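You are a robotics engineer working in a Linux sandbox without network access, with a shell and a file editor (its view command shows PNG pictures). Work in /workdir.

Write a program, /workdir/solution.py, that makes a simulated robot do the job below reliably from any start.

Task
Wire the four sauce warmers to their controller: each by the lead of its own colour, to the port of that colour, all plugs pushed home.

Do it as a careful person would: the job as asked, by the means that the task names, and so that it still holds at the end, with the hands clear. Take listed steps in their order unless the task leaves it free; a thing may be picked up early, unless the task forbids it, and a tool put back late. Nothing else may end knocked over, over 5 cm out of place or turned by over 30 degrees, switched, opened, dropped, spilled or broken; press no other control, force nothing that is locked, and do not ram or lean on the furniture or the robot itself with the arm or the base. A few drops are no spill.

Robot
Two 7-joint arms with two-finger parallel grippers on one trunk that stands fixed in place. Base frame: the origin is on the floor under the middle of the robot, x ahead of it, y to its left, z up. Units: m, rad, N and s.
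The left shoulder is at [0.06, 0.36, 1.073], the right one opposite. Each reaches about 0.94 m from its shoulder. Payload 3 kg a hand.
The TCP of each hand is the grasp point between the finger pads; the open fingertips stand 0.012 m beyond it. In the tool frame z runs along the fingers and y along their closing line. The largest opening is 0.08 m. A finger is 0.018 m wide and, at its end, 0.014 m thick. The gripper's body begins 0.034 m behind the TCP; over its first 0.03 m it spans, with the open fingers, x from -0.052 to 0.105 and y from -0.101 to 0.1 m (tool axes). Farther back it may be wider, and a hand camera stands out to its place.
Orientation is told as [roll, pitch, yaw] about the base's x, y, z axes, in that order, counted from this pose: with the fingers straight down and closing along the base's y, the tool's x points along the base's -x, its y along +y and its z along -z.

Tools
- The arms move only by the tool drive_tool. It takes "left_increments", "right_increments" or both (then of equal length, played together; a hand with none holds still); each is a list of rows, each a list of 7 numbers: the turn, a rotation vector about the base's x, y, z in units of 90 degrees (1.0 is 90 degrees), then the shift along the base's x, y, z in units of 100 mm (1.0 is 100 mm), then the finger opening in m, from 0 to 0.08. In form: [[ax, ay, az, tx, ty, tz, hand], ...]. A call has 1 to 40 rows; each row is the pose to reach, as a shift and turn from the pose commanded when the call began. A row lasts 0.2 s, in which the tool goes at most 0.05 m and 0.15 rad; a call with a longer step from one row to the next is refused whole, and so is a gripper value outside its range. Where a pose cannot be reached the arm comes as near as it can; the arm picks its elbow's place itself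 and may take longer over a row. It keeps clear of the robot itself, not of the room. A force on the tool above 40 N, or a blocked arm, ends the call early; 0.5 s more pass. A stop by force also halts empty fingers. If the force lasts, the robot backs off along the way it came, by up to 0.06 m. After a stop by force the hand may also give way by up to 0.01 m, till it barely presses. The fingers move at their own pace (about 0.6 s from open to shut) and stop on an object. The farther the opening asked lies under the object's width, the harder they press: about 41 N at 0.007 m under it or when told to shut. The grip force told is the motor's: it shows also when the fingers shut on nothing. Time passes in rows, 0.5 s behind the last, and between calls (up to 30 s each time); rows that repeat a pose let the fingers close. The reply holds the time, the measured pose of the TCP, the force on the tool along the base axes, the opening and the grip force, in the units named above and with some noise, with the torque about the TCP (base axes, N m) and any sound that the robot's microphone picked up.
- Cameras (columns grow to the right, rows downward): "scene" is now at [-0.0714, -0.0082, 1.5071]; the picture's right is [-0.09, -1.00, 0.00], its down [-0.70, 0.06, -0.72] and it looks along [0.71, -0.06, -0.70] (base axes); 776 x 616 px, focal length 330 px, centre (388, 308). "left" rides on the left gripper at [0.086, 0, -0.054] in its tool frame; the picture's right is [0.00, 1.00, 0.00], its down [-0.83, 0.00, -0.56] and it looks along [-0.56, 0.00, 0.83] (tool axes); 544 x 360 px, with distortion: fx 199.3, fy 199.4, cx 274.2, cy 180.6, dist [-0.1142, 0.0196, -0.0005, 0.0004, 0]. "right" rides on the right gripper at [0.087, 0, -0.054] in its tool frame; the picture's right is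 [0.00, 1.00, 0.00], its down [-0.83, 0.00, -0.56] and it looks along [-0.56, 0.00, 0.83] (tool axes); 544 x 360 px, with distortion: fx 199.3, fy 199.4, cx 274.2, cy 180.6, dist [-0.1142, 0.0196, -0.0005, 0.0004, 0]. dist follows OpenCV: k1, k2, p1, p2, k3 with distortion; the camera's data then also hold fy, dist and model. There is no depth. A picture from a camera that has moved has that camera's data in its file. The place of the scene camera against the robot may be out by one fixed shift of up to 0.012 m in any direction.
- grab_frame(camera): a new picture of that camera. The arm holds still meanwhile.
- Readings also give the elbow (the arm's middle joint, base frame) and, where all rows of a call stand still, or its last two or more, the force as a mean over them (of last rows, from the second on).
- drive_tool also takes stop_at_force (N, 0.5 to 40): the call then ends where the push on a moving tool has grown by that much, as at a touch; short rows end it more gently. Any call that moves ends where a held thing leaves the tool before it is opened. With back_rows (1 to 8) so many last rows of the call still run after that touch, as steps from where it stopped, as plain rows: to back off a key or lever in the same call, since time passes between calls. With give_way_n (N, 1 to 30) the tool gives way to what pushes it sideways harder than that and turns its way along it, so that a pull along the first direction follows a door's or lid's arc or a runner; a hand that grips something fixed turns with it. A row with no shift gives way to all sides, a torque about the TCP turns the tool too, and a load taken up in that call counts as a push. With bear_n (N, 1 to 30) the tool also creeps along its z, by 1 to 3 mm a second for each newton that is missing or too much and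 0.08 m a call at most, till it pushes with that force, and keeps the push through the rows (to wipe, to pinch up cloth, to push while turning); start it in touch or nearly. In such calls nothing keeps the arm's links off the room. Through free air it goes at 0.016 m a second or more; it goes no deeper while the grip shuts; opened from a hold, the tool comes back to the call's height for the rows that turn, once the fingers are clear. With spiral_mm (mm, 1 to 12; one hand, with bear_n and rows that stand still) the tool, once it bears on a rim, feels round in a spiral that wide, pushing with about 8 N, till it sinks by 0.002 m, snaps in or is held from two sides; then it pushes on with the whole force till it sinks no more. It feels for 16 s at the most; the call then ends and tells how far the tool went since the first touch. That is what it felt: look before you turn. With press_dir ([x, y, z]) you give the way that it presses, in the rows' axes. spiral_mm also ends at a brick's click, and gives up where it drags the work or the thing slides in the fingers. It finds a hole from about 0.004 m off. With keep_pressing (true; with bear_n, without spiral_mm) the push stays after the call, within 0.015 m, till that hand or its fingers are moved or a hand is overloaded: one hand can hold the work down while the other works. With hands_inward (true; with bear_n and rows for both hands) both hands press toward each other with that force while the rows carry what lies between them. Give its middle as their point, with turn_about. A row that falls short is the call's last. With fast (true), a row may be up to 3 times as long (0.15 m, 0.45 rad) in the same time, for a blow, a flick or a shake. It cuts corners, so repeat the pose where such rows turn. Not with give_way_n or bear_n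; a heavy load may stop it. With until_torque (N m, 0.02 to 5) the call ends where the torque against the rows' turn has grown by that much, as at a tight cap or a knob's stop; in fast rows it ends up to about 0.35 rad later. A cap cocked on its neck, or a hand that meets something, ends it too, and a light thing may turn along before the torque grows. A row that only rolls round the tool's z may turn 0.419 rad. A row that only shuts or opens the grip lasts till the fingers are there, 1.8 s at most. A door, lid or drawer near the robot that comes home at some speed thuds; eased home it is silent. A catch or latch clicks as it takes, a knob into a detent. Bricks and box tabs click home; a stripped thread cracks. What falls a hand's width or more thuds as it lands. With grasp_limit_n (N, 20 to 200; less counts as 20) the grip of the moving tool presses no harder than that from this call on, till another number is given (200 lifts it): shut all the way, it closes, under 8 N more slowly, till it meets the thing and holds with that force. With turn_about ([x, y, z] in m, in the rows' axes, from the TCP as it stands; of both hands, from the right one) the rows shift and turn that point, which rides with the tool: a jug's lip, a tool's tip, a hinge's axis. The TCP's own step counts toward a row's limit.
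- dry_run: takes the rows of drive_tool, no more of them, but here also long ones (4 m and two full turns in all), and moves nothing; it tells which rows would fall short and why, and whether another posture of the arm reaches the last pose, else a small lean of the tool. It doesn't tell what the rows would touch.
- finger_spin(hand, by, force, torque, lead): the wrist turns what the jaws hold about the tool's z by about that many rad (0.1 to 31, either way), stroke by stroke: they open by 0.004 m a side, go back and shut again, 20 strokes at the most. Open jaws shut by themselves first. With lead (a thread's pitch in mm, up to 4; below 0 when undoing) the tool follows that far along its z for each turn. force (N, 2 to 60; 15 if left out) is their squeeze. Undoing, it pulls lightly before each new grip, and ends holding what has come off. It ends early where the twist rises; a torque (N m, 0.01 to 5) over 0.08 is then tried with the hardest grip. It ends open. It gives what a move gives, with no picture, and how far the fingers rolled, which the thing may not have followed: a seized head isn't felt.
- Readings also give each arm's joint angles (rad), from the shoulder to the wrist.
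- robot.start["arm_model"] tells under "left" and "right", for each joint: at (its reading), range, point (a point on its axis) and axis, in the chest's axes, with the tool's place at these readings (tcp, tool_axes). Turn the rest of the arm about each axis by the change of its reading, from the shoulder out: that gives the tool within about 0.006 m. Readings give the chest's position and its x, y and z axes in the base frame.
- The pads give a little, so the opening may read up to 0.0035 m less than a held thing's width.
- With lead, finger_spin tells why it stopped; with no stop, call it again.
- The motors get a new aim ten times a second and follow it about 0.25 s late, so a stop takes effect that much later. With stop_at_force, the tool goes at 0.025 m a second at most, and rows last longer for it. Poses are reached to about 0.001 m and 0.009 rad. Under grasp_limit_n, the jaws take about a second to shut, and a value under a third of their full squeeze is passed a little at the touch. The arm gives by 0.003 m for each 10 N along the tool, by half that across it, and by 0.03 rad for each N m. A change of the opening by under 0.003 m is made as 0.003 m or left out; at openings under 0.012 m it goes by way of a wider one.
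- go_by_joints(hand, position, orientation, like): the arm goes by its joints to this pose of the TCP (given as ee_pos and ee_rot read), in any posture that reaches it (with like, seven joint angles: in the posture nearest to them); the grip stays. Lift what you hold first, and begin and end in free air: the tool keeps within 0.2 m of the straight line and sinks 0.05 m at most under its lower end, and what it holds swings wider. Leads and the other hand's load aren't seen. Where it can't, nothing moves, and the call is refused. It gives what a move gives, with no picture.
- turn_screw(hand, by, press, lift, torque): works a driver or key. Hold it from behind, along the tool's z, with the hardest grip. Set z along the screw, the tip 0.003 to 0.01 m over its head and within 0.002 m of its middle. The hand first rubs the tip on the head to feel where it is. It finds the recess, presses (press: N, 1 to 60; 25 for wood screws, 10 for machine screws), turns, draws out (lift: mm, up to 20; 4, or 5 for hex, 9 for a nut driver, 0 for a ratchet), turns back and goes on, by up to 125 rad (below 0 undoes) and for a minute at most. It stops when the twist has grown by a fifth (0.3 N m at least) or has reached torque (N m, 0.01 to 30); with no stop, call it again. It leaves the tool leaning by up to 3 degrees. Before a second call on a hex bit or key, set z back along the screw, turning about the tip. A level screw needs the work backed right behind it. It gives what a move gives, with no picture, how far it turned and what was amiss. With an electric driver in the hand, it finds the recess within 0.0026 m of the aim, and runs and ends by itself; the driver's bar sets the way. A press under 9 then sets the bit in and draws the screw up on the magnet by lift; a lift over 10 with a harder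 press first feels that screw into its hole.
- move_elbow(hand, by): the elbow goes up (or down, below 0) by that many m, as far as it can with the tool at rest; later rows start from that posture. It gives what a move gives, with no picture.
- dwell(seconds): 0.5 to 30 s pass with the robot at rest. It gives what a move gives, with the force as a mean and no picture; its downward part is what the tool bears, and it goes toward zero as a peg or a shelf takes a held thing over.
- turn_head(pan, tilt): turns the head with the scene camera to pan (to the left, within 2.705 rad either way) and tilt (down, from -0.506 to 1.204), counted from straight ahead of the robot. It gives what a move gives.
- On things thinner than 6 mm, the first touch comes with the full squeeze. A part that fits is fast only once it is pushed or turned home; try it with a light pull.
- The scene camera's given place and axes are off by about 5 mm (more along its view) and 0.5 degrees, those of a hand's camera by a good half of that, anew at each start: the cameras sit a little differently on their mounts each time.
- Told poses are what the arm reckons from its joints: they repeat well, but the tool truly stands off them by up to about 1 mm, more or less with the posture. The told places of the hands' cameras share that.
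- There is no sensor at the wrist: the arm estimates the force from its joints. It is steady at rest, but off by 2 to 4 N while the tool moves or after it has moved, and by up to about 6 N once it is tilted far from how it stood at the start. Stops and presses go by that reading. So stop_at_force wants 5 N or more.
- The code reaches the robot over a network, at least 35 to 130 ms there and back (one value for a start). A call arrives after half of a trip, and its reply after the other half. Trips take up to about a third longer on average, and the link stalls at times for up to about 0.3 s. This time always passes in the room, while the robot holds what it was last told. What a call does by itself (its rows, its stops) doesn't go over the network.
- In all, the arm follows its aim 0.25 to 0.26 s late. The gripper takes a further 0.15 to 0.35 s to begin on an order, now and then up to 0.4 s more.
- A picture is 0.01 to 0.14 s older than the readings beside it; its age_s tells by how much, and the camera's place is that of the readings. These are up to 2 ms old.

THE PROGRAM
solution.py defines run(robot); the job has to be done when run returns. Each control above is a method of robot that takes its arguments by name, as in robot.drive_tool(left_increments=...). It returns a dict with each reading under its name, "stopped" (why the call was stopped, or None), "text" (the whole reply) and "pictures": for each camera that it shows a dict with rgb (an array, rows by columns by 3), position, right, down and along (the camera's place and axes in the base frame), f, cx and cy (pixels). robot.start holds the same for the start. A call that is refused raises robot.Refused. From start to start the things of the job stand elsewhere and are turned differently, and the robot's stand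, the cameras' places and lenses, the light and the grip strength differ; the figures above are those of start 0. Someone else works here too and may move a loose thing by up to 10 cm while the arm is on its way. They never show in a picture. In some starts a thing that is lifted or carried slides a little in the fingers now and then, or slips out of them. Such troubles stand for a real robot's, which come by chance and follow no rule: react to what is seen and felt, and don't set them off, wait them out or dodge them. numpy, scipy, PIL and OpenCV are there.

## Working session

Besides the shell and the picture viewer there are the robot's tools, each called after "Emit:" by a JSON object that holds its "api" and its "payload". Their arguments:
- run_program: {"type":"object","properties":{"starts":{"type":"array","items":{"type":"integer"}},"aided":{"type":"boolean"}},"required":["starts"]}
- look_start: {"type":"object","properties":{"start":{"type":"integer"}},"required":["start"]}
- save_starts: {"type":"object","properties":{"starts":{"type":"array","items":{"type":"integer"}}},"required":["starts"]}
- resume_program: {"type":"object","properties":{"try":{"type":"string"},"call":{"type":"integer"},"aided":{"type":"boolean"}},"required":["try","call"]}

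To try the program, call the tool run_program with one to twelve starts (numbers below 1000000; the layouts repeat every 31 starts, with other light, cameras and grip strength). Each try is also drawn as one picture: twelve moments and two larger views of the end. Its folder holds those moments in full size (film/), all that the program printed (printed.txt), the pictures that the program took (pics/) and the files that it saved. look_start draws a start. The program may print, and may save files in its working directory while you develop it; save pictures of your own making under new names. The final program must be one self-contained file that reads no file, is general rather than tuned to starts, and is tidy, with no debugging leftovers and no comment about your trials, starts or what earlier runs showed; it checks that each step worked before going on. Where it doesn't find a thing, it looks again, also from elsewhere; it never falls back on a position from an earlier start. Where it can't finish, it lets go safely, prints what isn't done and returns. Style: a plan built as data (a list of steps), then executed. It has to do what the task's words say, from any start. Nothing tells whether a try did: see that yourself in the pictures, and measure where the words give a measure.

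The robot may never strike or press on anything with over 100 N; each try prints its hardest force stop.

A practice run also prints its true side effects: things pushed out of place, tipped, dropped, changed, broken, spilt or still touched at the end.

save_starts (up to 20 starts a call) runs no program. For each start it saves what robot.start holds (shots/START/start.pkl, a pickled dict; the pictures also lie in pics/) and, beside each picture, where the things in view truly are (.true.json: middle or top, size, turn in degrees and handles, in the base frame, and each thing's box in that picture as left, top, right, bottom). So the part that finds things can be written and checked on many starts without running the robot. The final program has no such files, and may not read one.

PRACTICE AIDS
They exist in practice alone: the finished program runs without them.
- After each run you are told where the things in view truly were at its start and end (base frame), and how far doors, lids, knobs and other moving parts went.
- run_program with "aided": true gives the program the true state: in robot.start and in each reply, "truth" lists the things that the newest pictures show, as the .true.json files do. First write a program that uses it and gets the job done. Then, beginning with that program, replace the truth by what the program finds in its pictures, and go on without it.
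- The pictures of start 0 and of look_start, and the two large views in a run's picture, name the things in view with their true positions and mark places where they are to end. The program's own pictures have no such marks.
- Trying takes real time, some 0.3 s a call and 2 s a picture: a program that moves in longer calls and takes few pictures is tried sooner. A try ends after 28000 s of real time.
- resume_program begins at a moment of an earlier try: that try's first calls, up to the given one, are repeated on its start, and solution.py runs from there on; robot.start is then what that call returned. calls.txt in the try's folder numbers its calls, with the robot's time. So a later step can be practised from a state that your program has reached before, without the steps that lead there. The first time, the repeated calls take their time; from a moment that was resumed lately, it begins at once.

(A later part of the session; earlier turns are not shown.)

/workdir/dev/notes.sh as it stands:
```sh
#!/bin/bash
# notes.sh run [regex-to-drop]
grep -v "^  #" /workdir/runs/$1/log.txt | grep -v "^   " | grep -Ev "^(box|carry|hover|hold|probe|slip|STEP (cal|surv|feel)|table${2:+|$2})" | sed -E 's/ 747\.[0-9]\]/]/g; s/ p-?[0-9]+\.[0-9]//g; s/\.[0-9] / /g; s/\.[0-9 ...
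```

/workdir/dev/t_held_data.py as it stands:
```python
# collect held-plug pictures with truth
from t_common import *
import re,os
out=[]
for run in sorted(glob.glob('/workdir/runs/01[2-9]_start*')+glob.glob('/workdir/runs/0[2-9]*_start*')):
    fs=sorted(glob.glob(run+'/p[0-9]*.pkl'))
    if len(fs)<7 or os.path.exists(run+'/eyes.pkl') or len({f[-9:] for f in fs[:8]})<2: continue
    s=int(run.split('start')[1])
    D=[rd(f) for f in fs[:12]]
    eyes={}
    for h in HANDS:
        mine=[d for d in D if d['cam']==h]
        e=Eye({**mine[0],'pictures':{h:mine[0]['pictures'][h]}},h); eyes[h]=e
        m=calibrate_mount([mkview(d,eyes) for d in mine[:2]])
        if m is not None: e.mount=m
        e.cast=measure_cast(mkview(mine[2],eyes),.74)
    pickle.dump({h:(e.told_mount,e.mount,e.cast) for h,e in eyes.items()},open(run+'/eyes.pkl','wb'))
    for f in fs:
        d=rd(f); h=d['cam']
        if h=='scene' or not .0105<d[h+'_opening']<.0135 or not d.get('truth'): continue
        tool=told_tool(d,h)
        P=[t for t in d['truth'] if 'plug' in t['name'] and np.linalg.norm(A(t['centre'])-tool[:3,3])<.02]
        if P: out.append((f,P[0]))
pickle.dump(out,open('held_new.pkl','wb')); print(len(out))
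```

Emit:
{"api": "run_program", "payload": {"starts": [7,16,9,22,24,3,17,30,1,4], "aided": true}}

```text
start 7: the program ran to its end; ended at 1306 s after 600 calls; force stops 3, the hardest at 69 N; side effects: sw yellow lead a is still touched; picture: runs/033_start7/film.png
truly, at the start (base frame, m): red lead middle [0.617, -0.242, 0.743]; red plug middle [0.558, -0.101, 0.746], turned 27.0 degrees; red plug middle [0.595, -0.096, 0.746], turned 54.0 degrees; yellow lead middle [0.504, 0.264, 0.739]; yellow plug middle [0.547, 0.119, 0.746], turned -134.0 degrees; yellow plug middle [0.587, 0.138, 0.746], turned -155.0 degrees; green lead middle [0.65, -0.158, 0.743]; green plug middle [0.624, -0.012, 0.746], turned 175.0 degrees; green plug middle [0.667, -0.006, 0.746], turned 88.0 degrees; blue lead middle [0.688, 0.35, 0.742]; blue plug middle [0.678, 0.2, 0.746], turned 113.0 degrees; blue plug middle [0.722, 0.203, 0.746], turned 78.0 degrees; pesto warmer middle [0.791, -0.138, 0.808], turned -91.0 degrees; gravy warmer middle [0.773, 0.39, 0.808], turned -85.0 degrees; curry warmer middle [0.827, 0.232, 0.808], turned -89.0 degrees; cream warmer middle [0.816, -0.275, 0.808], turned -96.0 degrees
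truly, at the end (base frame, m): red lead middle [0.589, -0.332, 0.745]; red plug middle [0.632, -0.471, 0.746], turned 9.0 degrees; red plug middle [0.609, -0.464, 0.747], turned 46.0 degrees; yellow lead middle [0.578, 0.2, 0.755]; yellow plug middle [0.728, 0.229, 0.786], turned -105.0 degrees; yellow plug middle [0.699, 0.119, 0.774], turned -154.0 degrees; green lead middle [0.603, -0.137, 0.756]; green plug middle [0.692, -0.014, 0.774], turned -129.0 degrees; green plug middle [0.712, -0.136, 0.774], turned 178.0 degrees; blue lead middle [0.593, -0.104, 0.753]; blue plug middle [0.737, -0.267, 0.774], turned -177.0 degrees; blue plug middle [0.694, 0.03, 0.774], turned -93.0 degrees; curry warmer middle [0.827, 0.232, 0.808], turned -89.0 degrees; gravy warmer middle [0.751, 0.345, 0.808], turned -78.0 degrees; warmer controller middle [0.77, 0.048, 0.771], turned -93.0 degrees; pesto warmer middle [0.791, -0.138, 0.808], turned -91.0 degrees
abort troubles

start 16: the program ran to its end; ended at 1485 s after 728 calls; force stops 0; side effects: none; picture: runs/033_start16/film.png
truly, at the start (base frame, m): red lead middle [0.603, -0.103, 0.755]; red plug middle [0.616, 0.041, 0.746], turned -3.0 degrees; red plug middle [0.653, 0.04, 0.746], turned -22.0 degrees; yellow lead middle [0.587, 0.348, 0.743]; yellow plug middle [0.532, 0.206, 0.746], turned 118.0 degrees; yellow plug middle [0.575, 0.197, 0.746], turned -114.0 degrees; green lead middle [0.681, -0.218, 0.742]; green plug middle [0.644, -0.073, 0.746], turned -122.0 degrees; green plug middle [0.686, -0.067, 0.746], turned 117.0 degrees; blue lead middle [0.629, 0.297, 0.743]; blue plug middle [0.633, 0.15, 0.746], turned -163.0 degrees; blue plug middle [0.677, 0.151, 0.746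], turned 175.0 degrees; pesto warmer middle [0.8, -0.139, 0.808], turned -96.0 degrees; cream warmer middle [0.809, -0.29, 0.808], turned -102.0 degrees; curry warmer middle [0.841, 0.226, 0.808], turned -84.0 degrees; warmer controller middle [0.781, 0.044, 0.771], turned -92.0 degrees
truly, at the end (base frame, m): red lead middle [0.633, 0.226, 0.764]; red plug middle [0.709, 0.069, 0.774], turned -60.0 degrees; red plug middle [0.795, 0.363, 0.774], turned -60.0 degrees; yellow lead middle [0.665, 0.121, 0.768]; yellow plug middle [0.758, 0.212, 0.774], turned 83.0 degrees; yellow plug middle [0.71, 0.113, 0.774], turned 88.0 degrees; green lead middle [0.576, -0.089, 0.751]; green plug middle [0.722, -0.132, 0.774], turned 53.0 degrees; green plug middle [0.705, -0.019, 0.774], turned -12.0 degrees; blue lead middle [0.628, -0.07, 0.756]; blue plug middle [0.731, -0.273, 0.774], turned -173.0 degrees; blue plug middle [0.706, 0.024, 0.773], turned 137.0 degrees; cream warmer middle [0.809, -0.29, 0.808], turned -102.0 degrees
home: 8

start 9: the program ran to its end; ended at 1430 s after 653 calls; force stops 0; side effects: none; picture: runs/033_start9/film.png
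truly, at the start (base frame, m): red lead middle [0.575, -0.273, 0.742]; red plug middle [0.617, -0.128, 0.746], turned -14.0 degrees; red plug middle [0.657, -0.146, 0.746], turned -17.0 degrees; yellow lead middle [0.7, 0.199, 0.743]; yellow plug middle [0.627, 0.068, 0.746], turned -136.0 degrees; yellow plug middle [0.668, 0.051, 0.746], turned 167.0 degrees; green lead middle [0.699, -0.206, 0.742]; green plug middle [0.671, -0.055, 0.746], turned 103.0 degrees; green plug middle [0.714, -0.061, 0.746], turned 64.0 degrees; blue lead middle [0.746, 0.3, 0.744]; blue plug middle [0.692, 0.157, 0.746], turned -90.0 degrees; blue plug middle [0.739, 0.151, 0.746], turned 148.0 degrees; pesto warmer middle [0.807, -0.142, 0.808], turned -91.0 degrees; curry warmer middle [0.839, 0.241, 0.808], turned -87.0 degrees; gravy warmer middle [0.828, 0.401, 0.808], turned -73.0 degrees; cream warmer middle [0.873, -0.308, 0.808], turned -103.0 degrees
truly, at the end (base frame, m): red lead middle [0.653, 0.214, 0.753]; red plug middle [0.761, 0.071, 0.774], turned -90.0 degrees; red plug middle [0.753, 0.376, 0.774], turned -151.0 degrees; yellow lead middle [0.727, 0.217, 0.756]; yellow plug middle [0.763, 0.114, 0.774], turned 87.0 degrees; yellow plug middle [0.759, 0.238, 0.774], turned 93.0 degrees; green lead middle [0.608, -0.074, 0.752]; green plug middle [0.728, -0.141, 0.773], turned 10.0 degrees; green plug middle [0.756, -0.017, 0.774], turned 24.0 degrees; blue lead middle [0.668, -0.118, 0.763]; blue plug middle [0.795, -0.291, 0.774], turned -23.0 degrees; blue plug middle [0.758, 0.026, 0.774], turned 88.0 degrees; gravy warmer middle [0.828, 0.4, 0.808], turned -72.0 degrees
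home: 8

start 22: the program ran to its end; ended at 1260 s after 615 calls; force stops 0; side effects: sw yellow lead a on the floor; sw yellow lead b on the floor; picture: runs/033_start22/film.png
truly, at the start (base frame, m): red lead middle [0.619, -0.157, 0.742]; red plug middle [0.602, -0.007, 0.746], turned -77.0 degrees; red plug middle [0.646, -0.008, 0.746], turned 2.0 degrees; yellow lead middle [0.63, 0.284, 0.744]; yellow plug middle [0.55, 0.158, 0.746], turned 7.0 degrees; yellow plug middle [0.588, 0.137, 0.746], turned -8.0 degrees; green lead middle [0.691, -0.294, 0.742]; green plug middle [0.659, -0.147, 0.746], turned -152.0 degrees; green plug middle [0.703, -0.144, 0.746], turned 3.0 degrees; blue lead middle [0.653, 0.268, 0.744]; blue plug middle [0.666, 0.116, 0.746], turned -82.0 degrees; blue plug middle [0.705, 0.13, 0.746], turned 54.0 degrees; gravy warmer middle [0.783, 0.328, 0.808], turned -85.0 degrees; curry warmer middle [0.812, 0.175, 0.808], turned -83.0 degrees; pesto warmer middle [0.806, -0.193, 0.808], turned -95.0 degrees
truly, at the end (base frame, m): red plug middle [0.67, -0.59, 0.746], turned -7.0 degrees; yellow lead middle [0.431, 0.191, 0.005]; yellow plug middle [0.372, 0.266, 0.006], turned -156.0 degrees; yellow plug middle [0.444, 0.027, 0.009], turned -41.0 degrees; green lead middle [0.579, -0.135, 0.752]; blue lead middle [0.643, -0.194, 0.755]; gravy warmer middle [0.783, 0.328, 0.808], turned -85.0 degrees
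abort troubles

start 24: the program ran to its end; ended at 1178 s after 528 calls; force stops 0; side effects: none; picture: runs/033_start24/film.png
truly, at the start (base frame, m): red lead middle [0.58, -0.253, 0.743]; red plug middle [0.574, -0.102, 0.747], turned -98.0 degrees; red plug middle [0.622, -0.107, 0.746], turned 25.0 degrees; yellow lead middle [0.611, 0.379, 0.742]; yellow plug middle [0.617, 0.228, 0.746], turned -169.0 degrees; yellow plug middle [0.66, 0.236, 0.746], turned -24.0 degrees; green lead middle [0.59, -0.067, 0.742]; green plug middle [0.638, 0.076, 0.746], turned -55.0 degrees; green plug middle [0.677, 0.056, 0.746], turned 14.0 degrees; blue lead middle [0.713, 0.299, 0.742]; blue plug middle [0.66, 0.158, 0.746], turned 180.0 degrees; blue plug middle [0.704, 0.149, 0.746], turned -41.0 degrees; pesto warmer middle [0.85, -0.126, 0.808], turned -83.0 degrees; curry warmer middle [0.86, 0.24, 0.808], turned -90.0 degrees; gravy warmer middle [0.84, 0.382, 0.808], turned -85.0 degrees; warmer controller middle [0.832, 0.06, 0.771], turned -84.0 degrees
truly, at the end (base frame, m): red lead middle [0.71, 0.218, 0.769]; red plug middle [0.761, 0.374, 0.773], turned 95.0 degrees; red plug middle [0.756, 0.075, 0.773], turned -35.0 degrees; yellow lead middle [0.629, 0.191, 0.752]; yellow plug middle [0.781, 0.24, 0.774], turned -107.0 degrees; yellow plug middle [0.752, 0.118, 0.774], turned -144.0 degrees; green lead middle [0.624, -0.093, 0.751]; green plug middle [0.766, -0.013, 0.774], turned 11.0 degrees; green plug middle [0.771, -0.136, 0.773], turned 7.0 degrees; blue lead middle [0.688, -0.138, 0.755]; blue plug middle [0.861, -0.263, 0.774], turned -98.0 degrees; blue plug middle [0.761, 0.03, 0.774], turned 143.0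 degrees; gravy warmer middle [0.84, 0.381, 0.808], turned -84.0 degrees
home: 8

start 3: the program ran to its end; ended at 1168 s after 526 calls; force stops 1, the hardest at 40 N; side effects: none; picture: runs/033_start3/film.png
truly, at the start (base frame, m): red lead middle [0.58, -0.224, 0.742]; red plug middle [0.576, -0.073, 0.746], turned -18.0 degrees; red plug middle [0.62, -0.079, 0.746], turned -3.0 degrees; yellow lead middle [0.529, 0.227, 0.717]; yellow plug middle [0.591, 0.095, 0.747], turned -57.0 degrees; yellow plug middle [0.627, 0.122, 0.746], turned -110.0 degrees; green lead middle [0.695, -0.243, 0.742]; green plug middle [0.675, -0.094, 0.746], turned -156.0 degrees; green plug middle [0.719, -0.094, 0.746], turned -1.0 degrees; blue lead middle [0.69, 0.144, 0.742]; blue plug middle [0.624, 0.008, 0.746], turned 124.0 degrees; blue plug middle [0.666, -0.005, 0.746], turned -4.0 degrees; pesto warmer middle [0.847, -0.235, 0.808], turned -84.0 degrees; curry warmer middle [0.86, 0.141, 0.808], turned -87.0 degrees; cream warmer middle [0.857, -0.379, 0.808], turned -86.0 degrees; gravy warmer middle [0.852, 0.284, 0.808], turned -91.0 degrees
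truly, at the end (base frame, m): red lead middle [0.712, 0.123, 0.774]; red plug middle [0.772, 0.286, 0.774], turned -91.0 degrees; red plug middle [0.762, -0.029, 0.774], turned -83.0 degrees; yellow lead middle [0.631, 0.083, 0.753]; yellow plug middle [0.781, 0.137, 0.774], turned -80.0 degrees; yellow plug middle [0.756, 0.014, 0.774], turned -142.0 degrees; green lead middle [0.625, -0.182, 0.752]; green plug middle [0.772, -0.117, 0.774], turned -10.0 degrees; green plug middle [0.768, -0.244, 0.774], turned -68.0 degrees; blue lead middle [0.648, -0.225, 0.756]; blue plug middle [0.778, -0.384, 0.774], turned 126.0 degrees; blue plug middle [0.767, -0.073, 0.774], turned -170.0 degrees; cream warmer middle [0.857, -0.379, 0.808], turned -86.0 degrees
home: 8

start 17: the program ran to its end; ended at 651 s after 300 calls; force stops 0; side effects: none; picture: runs/033_start17/film.png
truly, at the start (base frame, m): red lead middle [0.571, -0.223, 0.743]; red plug middle [0.537, -0.076, 0.746], turned 141.0 degrees; red plug middle [0.581, -0.073, 0.746], turned -178.0 degrees; yellow lead middle [0.673, 0.256, 0.742]; yellow plug middle [0.655, 0.106, 0.746], turned -177.0 degrees; yellow plug middle [0.699, 0.107, 0.746], turned -33.0 degrees; green lead middle [0.638, -0.28, 0.743]; green plug middle [0.667, -0.133, 0.746], turned -122.0 degrees; green plug middle [0.71, -0.145, 0.746], turned -36.0 degrees; blue lead middle [0.758, 0.083, 0.742]; blue plug middle [0.667, -0.037, 0.746], turned -64.0 degrees; blue plug middle [0.706, -0.058, 0.746], turned -87.0 degrees; curry warmer middle [0.792, 0.133, 0.809], turned -84.0 degrees; pesto warmer middle [0.822, -0.244, 0.808], turned -94.0 degrees; gravy warmer middle [0.812, 0.284, 0.808],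 turned -80.0 degrees; cream warmer middle [0.851, -0.409, 0.808], turned -111.0 degrees
truly, at the end (base frame, m): red lead middle [0.599, -0.362, 0.751]; red plug middle [0.666, -0.505, 0.747], turned 108.0 degrees; red plug middle [0.634, -0.461, 0.746], turned 108.0 degrees; yellow lead middle [0.626, 0.466, 0.742]; yellow plug middle [0.612, 0.319, 0.746], turned -121.0 degrees; yellow plug middle [0.685, 0.317, 0.746], turned 92.0 degrees; green lead middle [0.635, -0.222, 0.757]; green plug middle [0.745, -0.114, 0.774], turned 137.0 degrees; green plug middle [0.743, -0.238, 0.774], turned 105.0 degrees; blue lead middle [0.714, -0.005, 0.758]; blue plug middle [0.621, -0.055, 0.749], turned -11.0 degrees; blue plug middle [0.759, -0.04, 0.746], turned -24.0 degrees; warmer controller middle [0.827, -0.057, 0.771], turned -97.0 degrees; curry warmer middle [0.792, 0.129, 0.808], turned -79.0 degrees; pesto warmer middle [0.823, -0.244, 0.808], turned -94.0 degrees; gravy warmer middle [0.812, 0.284, 0.808], turned -80.0 degrees
abort troubles

start 30: the program ran to its end; ended at 1380 s after 624 calls; force stops 0; side effects: none; picture: runs/033_start30/film.png
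truly, at the start (base frame, m): red lead middle [0.553, -0.09, 0.754]; red plug middle [0.525, 0.058, 0.746], turned 7.0 degrees; red plug middle [0.55, 0.056, 0.746], turned 4.0 degrees; yellow lead middle [0.501, 0.35, 0.736]; yellow plug middle [0.563, 0.213, 0.746], turned -110.0 degrees; yellow plug middle [0.6, 0.236, 0.746], turned -140.0 degrees; green lead middle [0.583, -0.084, 0.745]; green plug middle [0.632, 0.059, 0.746], turned 63.0 degrees; green plug middle [0.669, 0.038, 0.746], turned 9.0 degrees; blue lead middle [0.708, 0.367, 0.742]; blue plug middle [0.687, 0.217, 0.746], turned -168.0 degrees; blue plug middle [0.731, 0.217, 0.746], turned -29.0 degrees; pesto warmer middle [0.809, -0.132, 0.808], turned -91.0 degrees; cream warmer middle [0.857, -0.286, 0.808], turned -96.0 degrees; curry warmer middle [0.857, 0.235, 0.808], turned -93.0 degrees; warmer controller middle [0.832, 0.051, 0.771], turned -94.0 degrees
truly, at the end (base frame, m): red lead middle [0.686, 0.174, 0.776]; red plug middle [0.773, 0.373, 0.774], turned -78.0 degrees; red plug middle [0.759, 0.079, 0.774], turned -95.0 degrees; yellow lead middle [0.633, 0.195, 0.751]; yellow plug middle [0.778, 0.24, 0.774], turned -113.0 degrees; yellow plug middle [0.763, 0.123, 0.774], turned 167.0 degrees; green lead middle [0.597, -0.053, 0.751]; green plug middle [0.753, -0.009, 0.774], turned -14.0 degrees; green plug middle [0.729, -0.131, 0.774], turned -41.0 degrees; blue lead middle [0.642, -0.119, 0.754]; blue plug middle [0.778, -0.277, 0.774], turned 105.0 degrees; blue plug middle [0.756, 0.035, 0.774], turned -137.0 degrees; gravy warmer middle [0.851, 0.39, 0.808], turned -78.0 degrees
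home: 8

start 1: the program ran to its end; ended at 1082 s after 476 calls; force stops 0; side effects: sw blue lead is still touched; picture: runs/033_start1/film.png
truly, at the start (base frame, m): red lead middle [0.583, -0.134, 0.742]; red plug middle [0.557, 0.015, 0.746], turned -73.0 degrees; red plug middle [0.601, 0.016, 0.746], turned 6.0 degrees; yellow lead middle [0.555, 0.298, 0.743]; yellow plug middle [0.541, 0.145, 0.746], turned 118.0 degrees; yellow plug middle [0.584, 0.152, 0.746], turned -115.0 degrees; green lead middle [0.786, -0.21, 0.742]; green plug middle [0.679, -0.104, 0.746], turned -42.0 degrees; green plug middle [0.714, -0.078, 0.746], turned -141.0 degrees; blue lead middle [0.62, 0.242, 0.743]; blue plug middle [0.634, 0.095, 0.746], turned -3.0 degrees; blue plug middle [0.677, 0.1, 0.746], turned 25.0 degrees; gravy warmer middle [0.782, 0.329, 0.808], turned -85.0 degrees; curry warmer middle [0.81, 0.19, 0.808], turned -90.0 degrees; warmer controller middle [0.827, 0.004, 0.771], turned -85.0 degrees; pesto warmer middle [0.899, -0.186, 0.808], turned -101.0 degrees
truly, at the end (base frame, m): red lead middle [0.662, 0.452, 0.745]; red plug middle [0.689, 0.602, 0.749], turned -36.0 degrees; red plug middle [0.717, 0.564, 0.747], turned -133.0 degrees; yellow lead middle [0.576, 0.408, 0.748]; yellow plug middle [0.63, 0.556, 0.746], turned 167.0 degrees; yellow plug middle [0.609, 0.534, 0.746], turned 153.0 degrees; green lead middle [0.699, -0.188, 0.751]; green plug middle [0.76, -0.069, 0.773], turned -83.0 degrees; green plug middle [0.818, -0.141, 0.773], turned 68.0 degrees; blue lead middle [0.62, 0.231, 0.743]; blue plug middle [0.622, 0.026, 0.746], turned 86.0 degrees; blue plug middle [0.736, 0.2, 0.746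], turned -148.0 degrees; gravy warmer middle [0.782, 0.329, 0.808], turned -85.0 degrees; curry warmer middle [0.81, 0.19, 0.808], turned -90.0 degrees; warmer controller middle [0.828, 0.004, 0.771], turned -85.0 degrees
abort troubles

start 4: the program ran to its end; ended at 1173 s after 522 calls; force stops 0; side effects: none; picture: runs/033_start4/film.png
truly, at the start (base frame, m): red lead middle [0.574, -0.278, 0.742]; red plug middle [0.542, -0.131, 0.746], turned 75.0 degrees; red plug middle [0.584, -0.129, 0.746], turned 2.0 degrees; yellow lead middle [0.605, 0.265, 0.742]; yellow plug middle [0.538, 0.13, 0.746], turned 163.0 degrees; yellow plug middle [0.58, 0.116, 0.746], turned -53.0 degrees; green lead middle [0.615, -0.265, 0.744]; green plug middle [0.646, -0.117, 0.746], turned 60.0 degrees; green plug middle [0.682, -0.132, 0.746], turned -27.0 degrees; blue lead middle [0.707, 0.114, 0.742]; blue plug middle [0.634, -0.013, 0.746], turned -117.0 degrees; blue plug middle [0.673, -0.033, 0.746], turned -117.0 degrees; curry warmer middle [0.833, 0.199, 0.808], turned -88.0 degrees; gravy warmer middle [0.853, 0.347, 0.808], turned -77.0 degrees; pesto warmer middle [0.843, -0.186, 0.808], turned -90.0 degrees
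truly, at the end (base frame, m): red lead middle [0.635, 0.168, 0.762]; red plug middle [0.776, 0.328, 0.773], turned 103.0 degrees; red plug middle [0.744, 0.023, 0.774], turned 126.0 degrees; yellow lead middle [0.613, 0.131, 0.755]; yellow plug middle [0.741, 0.067, 0.774], turned 49.0 degrees; yellow plug middle [0.754, 0.196, 0.774], turned 24.0 degrees; green lead middle [0.612, -0.139, 0.751]; green plug middle [0.75, -0.065, 0.774], turned -35.0 degrees; blue lead middle [0.656, -0.186, 0.754]; blue plug middle [0.819, -0.328, 0.774], turned 127.0 degrees; blue plug middle [0.747, -0.021, 0.774], turned 168.0 degrees
home: 8
```

```bash
cd /workdir/dev; ./notes.sh 033_start7 'straighten|pinned @|STEP free'
```

```text
STEP set_aside yellow @33 p12
set aside yellow[584 137 746] y294 yellow[545 119. 746] y293 @38 p14
take yellow[585 137 746] y296 0.5357 left G(a0 u0.00 t0.30 r0.00 c1 e0) @42 p15
put yellow[727. 651 746] y86 0.0000 0.0000 @50 p16
set aside yellow[724. 646 746] y85 yellow[559. 167 746] y256 @62 p18
take yellow[558 167 746] y255 0.6312 left G(a0 u0.00 t0.30 r0.00 c1 e0) @66 p19
put yellow[675. 651 746] y86 0.0000 0.0000 @74 p20
set aside yellow[720 605 746] y15 yellow[678 644 746] y75 @86 p22
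STEP set_aside red @86 p22
set aside red[557 -95 746] y104 red[595 -90 746] y108 @86 p22
take red[595 -92 746] y109 0.4720 right G(a0 u0.00 t0.30 r0.00 c1 e0) @90 p23
put red[623. -545. 746] y-86 0.0000 0.0000 @98 p24
set aside red[530 -117 746] y108 red[618 -529 746] y301 @110 p26
take red[530 -120 746] y108 0.4206 right G(a0 u0.00 t0.30 r0.00 c1 e0) @114 p27
put red[675. -545. 746] y-86 0.0066 0.0000 @122 p28
set aside red[658 -540 746] y267 red[615 -525 746] y314 @134 p30
STEP wire green @134 p30
fetch the green warmer green[693 -74 746] y91 green[664 -82 746] y102 | way @138 p31
take green[693 -74 746] y91 @138 p31
rake P[708. -99. 761.] y-18 t0.38 r0.34 0.0010 @138 p31
fetch the green warmer green[661 -69 746] y92 green[655 -95 746] y118 green[663 -127 746] y103 | way green[663 -127 746] y103 green[655 -95 746] y118 @151 p34
take green[664 -133 746] y102 0.7950 right G(a0 u0.00 t0.00 r-0.33 c1 e0) @157 p35
opening 0.0032 @164 p36
TROUBLE the fingers didn't shut on the green plug @165 p36
fetch the green warmer green[657 -77 746] y78 green[656 -94 746] y122 green[671. -174 746] y97 | way green[671. -174 746] y97 green[656 -94 746] y122 @173 p39
take green[671. -174 746] y97 2.5608 right G(a-5 u0.00 t0.30 r-0.23 c1 e0) @174 p39
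opening 0.0024 @181 p40
TROUBLE the fingers didn't shut on the green plug @182 p40
fetch the green warmer green[672 -192 746] y274 green[664 -122 746] y104 green[661 -69 746] y90 | way green[661 -69 746] y90 green[664 -122 746] y104 @190 p43
take green[650. -82 746] y105 6.6783 left G(a-10 u-0.45 t0.00 r-0.12 c5 e0) @194 p44
tow 2.8578 right P[684. -335. 751.] y14 t0.00 r0.00 59 P[545. -415. 766.] y14 t0.00 r0.00 @195 p44
pinched 0.0027 [683 -335 752] @201 p44
fetch the green warmer green[636. -184 746] y52 green[625. -163 746] y76 | way green[625. -163 746] y76 @214 p47
take green[625. -163 746] y76 2.4081 left G(a0 u-0.22 t0.15 r-0.12 c5 e0) @216 p47
put green[597. -139 746] y57 0.0000 0.0000 @223 p48
fetch the green warmer green[633 -180 746] y39 green[595 -135 746] y66 | way green[595 -135 746] y66 @236 p51
take green[595 -135 746] y66 0.7215 left G(a0 u0.00 t0.30 r0.00 c1 e0) @238 p51
put green[597. -94 746] y57 0.0000 0.0000 @245 p52
fetch the green warmer green[636 -165 746] y28 green[594 -91 746] y68 | way @259 p55
take green[636 -165 746] y28 0.7343 right G(a0 u0.00 t0.30 r0.00 c1 e0) @260 p55
seat the green warmer 0.0012 True @291 p59
fetch the green port green[580 -65 746] y100 | way @299 p62
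take green[580 -65 746] y100 0.6669 left G(a0 u0.00 t0.30 r0.00 c1 e0) @301 p62
seat the green port 0.0008 True @331 p66
pinned 0.1000 blue[720 201 746] y279 [0 0 0] 0.2800 blue[677. 198 746] y277 [0 0 0] @336 p68
take blue[721 202 746] y274 1.8674 left G(a-5 u-0.45 t0.00 r0.23 c1 e0) @340 p69
pull P[718. 209. 760.] y-111 t-0.01 r0.23 P[718. 209. 910.] y-111 t-0.01 r0.23 P[678. 287. 910.] y-111 t-0.01 r0.23 0.2700 @348 p70
haul stop [3. 3 -8] 0.0119 @349 p70
TROUBLE the left hand or its lead is caught @350 p70
put blue[623. 208 746] y-86 0.0000 0.0000 @350 p70
haul stop [2 1 -0] 0.0119 @352 p70
haul stop [1. 0 -2] 0.0119 @353 p70
pinned 0.2800 blue[659 161 746] y275 [0 0 0] @363 p72
take blue[659 162 746] y275 0.9300 left G(a0 u-0.45 t0.15 r0.23 c1 e0) @367 p73
opening 0.0000 @374 p74
TROUBLE the fingers didn't shut on the blue plug @375 p74
pinned 0.2520 blue[697. 195 746] y281 [0 0 0] 0.2800 blue[676 161 746] y275 [0 0 0] @380 p76
take blue[696 195 746] y281 5.9672 left G(a-10 u0.00 t0.00 r0.33 c1 e0) @384 p77
rake P[711. 214. 759.] y26 t0.30 r-0.17 -0.0033 @384 p77
TROUBLE there is no room behind the blue plug @384 p77
STEP wire blue @384 p77
fetch the blue port blue[696 196 746] y281 blue[677 161 746] y274 | way blue[677 161 746] y274 @391 p80
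take blue[677 161 746] y274 0.7132 left G(a0 u-0.22 t0.15 r0.23 c1 e0) @392 p80
put blue[571. 80 746] y-86 0.0493 0.0000 @399 p81
fetch the blue port blue[703 197 746] y284 blue[571 81 746] y252 | way @412 p84
take blue[703 197 746] y284 0.8882 left G(a-5 u0.22 t0.15 r0.23 c1 e0) @413 p84
seat the blue port 0.0005 True @443 p88
fetch the blue warmer blue[544 -19 746] y278 | way @451 p91
take blue[544 -19 746] y278 0.0000 right G(a0 u0.00 t0.30 r0.00 c1 e0) @452 p91
seat the blue warmer 0.0009 True @483 p95
STEP wire yellow @488 p97
fetch the yellow port yellow[723 609 746] y16 yellow[680 648 746] y76 | way @491 p98
take yellow[723 609 746] y16 0.4322 left G(a0 u0.00 t0.30 r0.00 c1 e0) @492 p98
seat the yellow port 0.0023 True @525 p102
fetch the yellow warmer yellow[555 378 746] y73 | way @533 p105
take yellow[555 378 746] y73 0.5791 left G(a0 u0.00 t0.30 r0.00 c1 e0) @534 p105
TROUBLE the left hand met something on its way down @546 p107
put yellow[649. 215 746] y0 0.0000 0.0000 @546 p107
fetch the yellow warmer yellow[661 216 746] y37 | way @560 p110
take yellow[661 216 746] y37 0.7885 left G(a0 u0.00 t0.30 r-0.12 c1 e0) @561 p110
TROUBLE the left hand met something on its way down @573 p112
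put yellow[649. 230 746] y0 0.0123 0.0007 @573 p112
fetch the yellow warmer yellow[663. 235 746] y33 | way @587 p115
take yellow[663. 235 746] y33 0.5853 left G(a0 u0.00 t0.30 r-0.12 c1 e0) @588 p115
TROUBLE the left hand met something on its way down @600 p117
```

```bash
cd /workdir/dev; cat seq.py t_moves.py | head -60; python3 t_held_data.py >/dev/null 2>&1; grep -n "stops so far" ../runs/033_start7/log.txt | awk -F'stops so far' '{if ($2!=p) print substr($0,1,250); p=$2}'; grep "^box" ../runs/033_start7/log.txt | grep red | cut -c1-120; python3 seq.py 033_start7:13:97:12
```

```text
# python3 seq.py rundir [first last N] : top views of each survey
from t_common import *
import re,os
W=.72
def tops(run,lo=0,hi=9999,N=12,res=.0027):
    fs=[f for f in sorted(glob.glob('/workdir/runs/'+run+'/p[0-9]*.pkl')) if lo<=int(re.findall(r'/p(\d+)',f)[0])<=hi]
    X,Y=np.meshgrid(np.arange(.88,.44,-res),np.arange(W,-W,-res),indexing='ij'); P=np.dstack([X,Y,0*X+.744])
    cur={}; out=[]; lab=[]; last=None
    for f in fs:
        d=rd(f); h=d['cam']
        if h=='scene': continue
        pos=d[h+'_ee_pos']
        if abs(pos[2]-.98)>.015 or abs(d[h+'_ee_rot'][1])>.1 or abs(pos[1])>.25: continue
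        v=View.__new__(View); v.picture=d['pictures'][h]; v.camera=picture_frame(v.picture)
        uv=v.project(P).astype(np.float32); cur[h]=cv2.remap(v.picture['rgb'],uv[...,0],uv[...,1],cv2.INTER_CUBIC)
        if len(cur)==2:
            im=np.where((Y>0)[...,None],cur['left'],cur['right']); cur={}
            small=cv2.GaussianBlur(im[50:200].astype(np.float32),(0,0),1.5); small=small[...,0]-small[...,2]+abs(small[...,0]-small[...,1])
            if last is None or np.mean(abs(small-last)>25)>.004: out.append((255*(im/255.)**.8).astype(np.uint8)); lab.append(run[4:]+' '+os.path.basename(f)[:4]); last=small
            if len(out)>=N: break
    return out,lab
if __name__=='__main__':
    O=[];L=[]
    for a in sys.argv[1:]:
        p=a.split(':'); o,l=tops(p[0],*map(int,p[1:])); O+=o; L+=l
    mont(O,3,'/workdir/dev/a.png',L)
# box displacement over a run (aided): prints when a box has moved >6mm or >3deg since last print
from t_common import *
for r in sys.argv[1:]:
    first={}; last={}; out=[]
    for f in sorted(glob.glob(f'/workdir/runs/{r}/p[0-9]*.pkl')):
        for t in rd(f).get('truth') or []:
            n=t['name']
            if 'warmer' not in n: continue
            v=A([*t['centre'][:2],t['yaw']]); first.setdefault(n,v); last.setdefault(n,v)
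            if np.linalg.norm((v-last[n])[:2])>.006 or abs(v[2]-last[n][2])>3:
                last[n]=v; out.append(f"p{f.split('/')[-1][1:4]} {n.replace('warmer','').strip()[:5]} {1000*np.linalg.norm((v-first[n])[:2]):.0f}mm {v[2]-first[n][2]:.0f}d")
    print(r,'; '.join(out))
788:  #545 [1197.6 9s] l15 [0.7229, 0.227, 0.788] [0.208, -0.298, -0.035] F [0.2, 0.4, 0.8] op 0.0124 {'stop_at_force': 8.0} stopped in row 15 (left hand): the force on the tool passed its limit at 40 N (the readings are from after the stop); the com
789:  #546 [1198.8 3s] l2 [0.7223, 0.2277, 0.7865] [0.202, -0.299, -0.038] F [-10.8, 5.0, 16.7] op 0.0124 {'stop_at_force': 8.0} stopped in row 2 (left hand): the force on the tool changed by as much as was asked; the commanded pose now lies on the r
793:  #547 [1203.3 10s] l3 [0.7224, 0.2271, 0.8376] [0.213, -0.298, -0.035] F [1.7, -1.1, -1.1] op 0.0124 {'stop_at_force': 10.0}  ['stops so far: 1, the hardest at 40 N']
826:  #572 [1251.4 9s] l14 [0.7219, 0.226, 0.7964] [0.309, -0.283, -0.072] F [0.9, 1.1, -0.1] op 0.0122 {'stop_at_force': 8.0} stopped in row 13 (left hand): the force on the tool changed by as much as was asked; the commanded pose now lies on the ro
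827:  #573 [1252.6 3s] l4 [0.7217, 0.2249, 0.796] [0.307, -0.284, -0.07] F [-1.2, 2.9, 4.4] op 0.0122 {'stop_at_force': 8.0} stopped in row 3 (left hand): the force on the tool changed by as much as was asked; the commanded pose now lies on the row's
831:  #574 [1256.5 8s] l3 [0.7219, 0.2261, 0.8373] [0.325, -0.285, -0.066] F [0.9, 0.5, -0.9] op 0.0122 {'stop_at_force': 10.0}  ['stops so far: 1, the hardest at 40 N']
863:  #599 [1305.2 7s] l14 [0.7212, 0.2244, 0.7964] [0.291, -0.284, -0.079] F [-1.2, -0.7, 0.1] op 0.0122 {'stop_at_force': 8.0} stopped in row 13 (left hand): the force on the tool passed its limit at 69 N (the readings are from after the stop); the
864:  #600 [1305.8 2s] l4 [0.7222, 0.2259, 0.7956] [0.3, -0.283, -0.077] F [-0.7, 0.5, 1.1] op 0.0122 {'stop_at_force': 8.0} stopped in row 1 (left hand): the force on the tool passed its limit at 59 N (the readings are from after the stop); the comm
box red [704.8 382.2 774.6] y4.6 -> [681.8 347.3 774.3] y4.3 @363 p72
box red [681.8 347.3 774.3] y4.3 -> [685.  330.1 774.1] y11.4 @448 p90
```

View /workdir/dev/a.png

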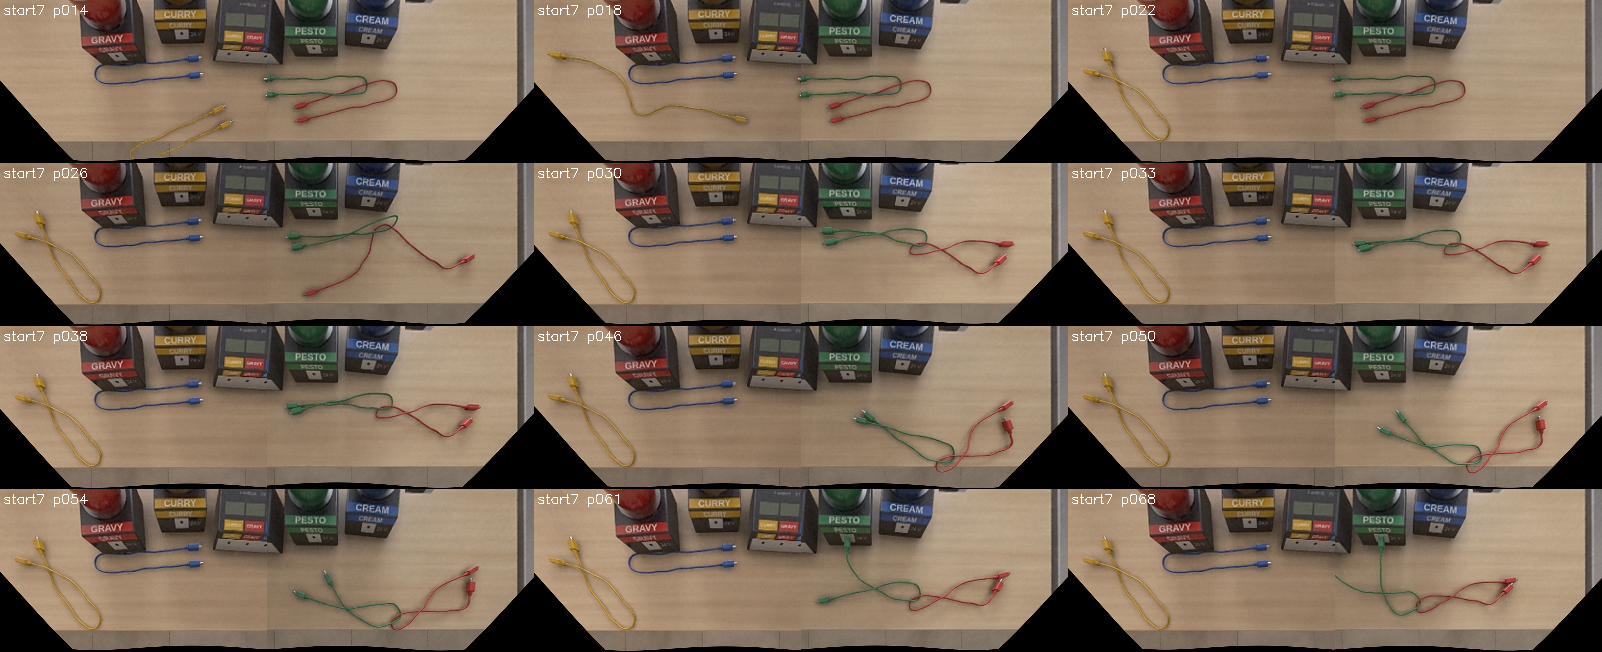

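```bash
cd /workdir/dev; sed -n '/^pull /,/^pinned/p' ../runs/033_start7/log.txt | cut -c1-200 | head -24; ./notes.sh 033_start17 'straighten|pinned @|STEP free|set aside|seat' | sed -n '6,60p'; python3 seq.py 033_start7:69:97:6 033_start17:13:200:9
```

```text
pull P[718. 209. 760.] y-111 t-0.01 r0.23 P[718. 209. 910.] y-111 t-0.01 r0.23 P[678. 287. 910.] y-111 t-0.01 r0.23 0.2700 @348 p70
  #349 [777.6 13s] l7 [0.7171, 0.2118, 0.8519] [0.213, -0.003, -1.942] F [3.0, 3.7, -8.7] op 0.0119 {'stop_at_force': 10.0} stopped in row 5 (left hand): the force on the tool changed by as much as wa
haul stop [ 3.   3.7 -8.7] 0.0119 @349 p70
  #350 [778.6 3s] l2 [0.7181, 0.2078, 0.8316] [0.229, 0.004, -1.951] F [2.0, -1.8, 2.4] op 0.0119   
TROUBLE the left hand or its lead is caught @350 p70
put blue[623.  208.2 746.5] y-86 p0.0 0.0000 0.0000 @350 p70
carry 0.0980 0.0000 @350 p70
  #351 [781.3 4s] l1 [0.7181, 0.2078, 0.8374] [0.229, 0.004, -1.951] F [0.6, -0.2, -0.5] op 0.0119 {'stop_at_force': 10.0}  
  #352 [783.9 8s] l5 [0.6803, 0.2124, 0.8355] [0.14, 0.006, -1.764] F [2.7, 1.3, -0.9] op 0.0119 {'stop_at_force': 10.0} stopped in row 3 (left hand): the force on the tool changed by as much as was a
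haul stop [ 2.7  1.3 -0.9] 0.0119 @352 p70
  #353 [786.4 8s] l3 [0.6424, 0.214, 0.8349] [0.052, 0.0, -1.59] F [1.0, 0.2, -2.7] op 0.0119 {'stop_at_force': 10.0} stopped in row 3 (left hand): the force on the tool changed by as much as was aske
haul stop [ 1.   0.2 -2.7] 0.0119 @353 p70
  #354 [787.4 3s] l2 [0.6672, 0.2115, 0.8368] [0.11, 0.005, -1.708] F [-1.6, -0.9, 0.5] op 0.0119   
  #355 [792.2 14s] l20 [0.6678, 0.2106, 0.7642] [0.11, 0.005, -1.708] F [-0.8, 0.1, 3.0] op 0.0119 {'stop_at_force': 6.0} stopped in row 20 (left hand): the force on the tool changed by as much as was
  #356 [793.3 1s] l3 [0.6678, 0.211, 0.7642] [0.108, 0.005, -1.708] F [0.1, -0.2, 3.0] op 0.0119 {'stop_at_force': 6.0} stopped in row 3 (left hand): the force on the tool changed by as much as was as
  #357 [794.5 2s] l2 [0.6674, 0.2116, 0.7642] [0.108, 0.005, -1.708] F [1.5, 0.3, 0.8] op 0.0219   
  #358 [796.0 1s] l4 [0.6675, 0.2117, 0.7945] [0.11, 0.005, -1.708] F [-0.1, -0.8, -0.6] op 0.0219   
  #359 [797.5 1s] l5 [0.6675, 0.2113, 0.9094] [0.108, 0.005, -1.708] F [-0.6, -1.3, 0.9] op 0.0219   
  #360 [801.1 2s] l14 [0.6003, 0.1997, 0.9797] [-0.004, -0.005, 0.0] F [0.7, -0.3, -0.8] op 0.0799   
  #361 pic 71 left
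  #362 [804.0 2s] r7 [0.5998, -0.2009, 0.9813] [-0.002, 0.0, 0.004] F [1.9, 1.9, -1.6] op 0.0799   
  #363 pic 72 right
box controller [720.   43.2 774.6] y-4.1 -> [707.5  52.1 775.9] y-3.2 @363 p72
box red [704.8 382.2 774.6] y4.6 -> [681.8 347.3 774.3] y4.3 @363 p72
tow 2.7183 left P[669. 375. 751.] y362 t0.00 r0.00 63 P[615. 577. 766.] y362 t0.00 r0.00 @39 p14
pinched 0.0023 [669 374 752] @45 p14
STEP set_aside red @55 p16
take red[579 -72 746] y94 0.2765 right G(a0 u0.00 t0.30 r0.00 c1 e0) @59 p17
put red[623. -650 746] y-86 0.0000 0.0000 @67 p18
take red[554 -146 746] y110 0.3185 right G(a0 u0.00 t0.30 r0.00 c1 e0) @83 p21
put red[688. -650 746] y-86 0.0000 0.0000 @91 p22
STEP wire green @103 p24
fetch the green warmer green[701 -202 746] y60 green[677 -191 746] y77 | way green[677 -191 746] y77 @106 p25
take green[677 -191 746] y77 2.6550 right G(a0 u0.00 t0.00 r-0.33 c1 e36) @107 p25
put green[649. -140 746] y57 0.0000 0.0000 @116 p26
fetch the green warmer green[714 -181 746] y37 green[646 -131 746] y70 | way @129 p29
take green[714 -181 746] y37 0.6445 right G(a0 u0.00 t0.30 r-0.23 c1 e0) @130 p29
fetch the green port green[640 -132 746] y76 | way @169 p36
take green[640 -132 746] y76 0.3806 right G(a0 u0.00 t0.30 r0.00 c1 e0) @170 p36
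pinned 0.1080 blue[667 -35 746] y241 [0 0 0] 0.1280 blue[705 -57 746] y241 [0 0 0] @205 p42
take blue[666 -37 746] y242 0.4950 left G(a0 u0.00 t0.15 r0.23 c1 e0) @211 p43
pull P[664. -34. 761.] y-118 t0.15 r0.23 P[693. 43. 910.] y-118 t0.15 r0.23 P[693. 43. 910.] y-118 t0.15 r0.23 0.4000 @219 p44
haul stop [0 -0 0] 0.0118 @222 p44
put blue[623. -63 746] y-86 0.0015 0.0000 @223 p44
STEP wire blue @229 p44
fetch the blue port blue[752 -38 746] y248 blue[622 -58 746] y259 | way @237 p47
take blue[752 -38 746] y248 @237 p47
rake P[774. -30. 757.] y-7 t0.30 r0.00 -0.0145 @237 p47
TROUBLE there is no room behind the blue plug @237 p47
fetch the blue port blue[752 -38 746] y247 blue[622 -58 746] y260 | way @244 p50
take blue[752 -38 746] y247 @244 p50
TROUBLE there is no room to pinch the lead @244 p50
fetch the blue port blue[752 -38 746] y248 blue[622. -59 746] y260 | way @251 p53
take blue[752 -38 746] y248 @251 p53
rake P[775. -30. 757.] y-7 t0.30 r0.00 -0.0145 @251 p53
TROUBLE there is no room behind the blue plug @251 p53
fetch the blue port blue[752 -38 746] y67 blue[622 -58 746] y260 | way @258 p56
take blue[752 -38 746] y67 @258 p56
tow 1.6143 left P[668. -81. 751.] y-30 t0.00 r0.00 23 P[554. 33. 766.] y-30 t0.00 r0.00 @260 p56
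TROUBLE the fingers met something beside the lead @265 p56
fetch the blue port blue[622 -53 746] y262 blue[622 -53 746] y262 | way blue[759 -39 746] y253 @273 p59
take blue[622 -55 746] y260 0.0000 left G(a0 u0.00 t0.30 r0.00 c1 e0) @277 p60
opening 0.0166 @284 p61
TROUBLE the fingers didn't shut on the blue plug @285 p61
fetch the blue port blue[759 -40 746] y255 blue[621 -52 746] y261 | way @293 p64
take blue[759 -40 746] y255 @293 p64
rake P[780. -32. 757.] y-7 t0.30 r0.00 -0.0194 @293 p64
TROUBLE there is no room behind the blue plug @293 p64
fetch the blue port blue[759 -39 746] y253 blue[620 -53 746] y261 | way @300 p67
take blue[759 -39 746] y253 @300 p67
rake P[781. -31. 757.] y-7 t0.30 r0.00 -0.0195 @300 p67
TROUBLE there is no room behind the blue plug @300 p67
```

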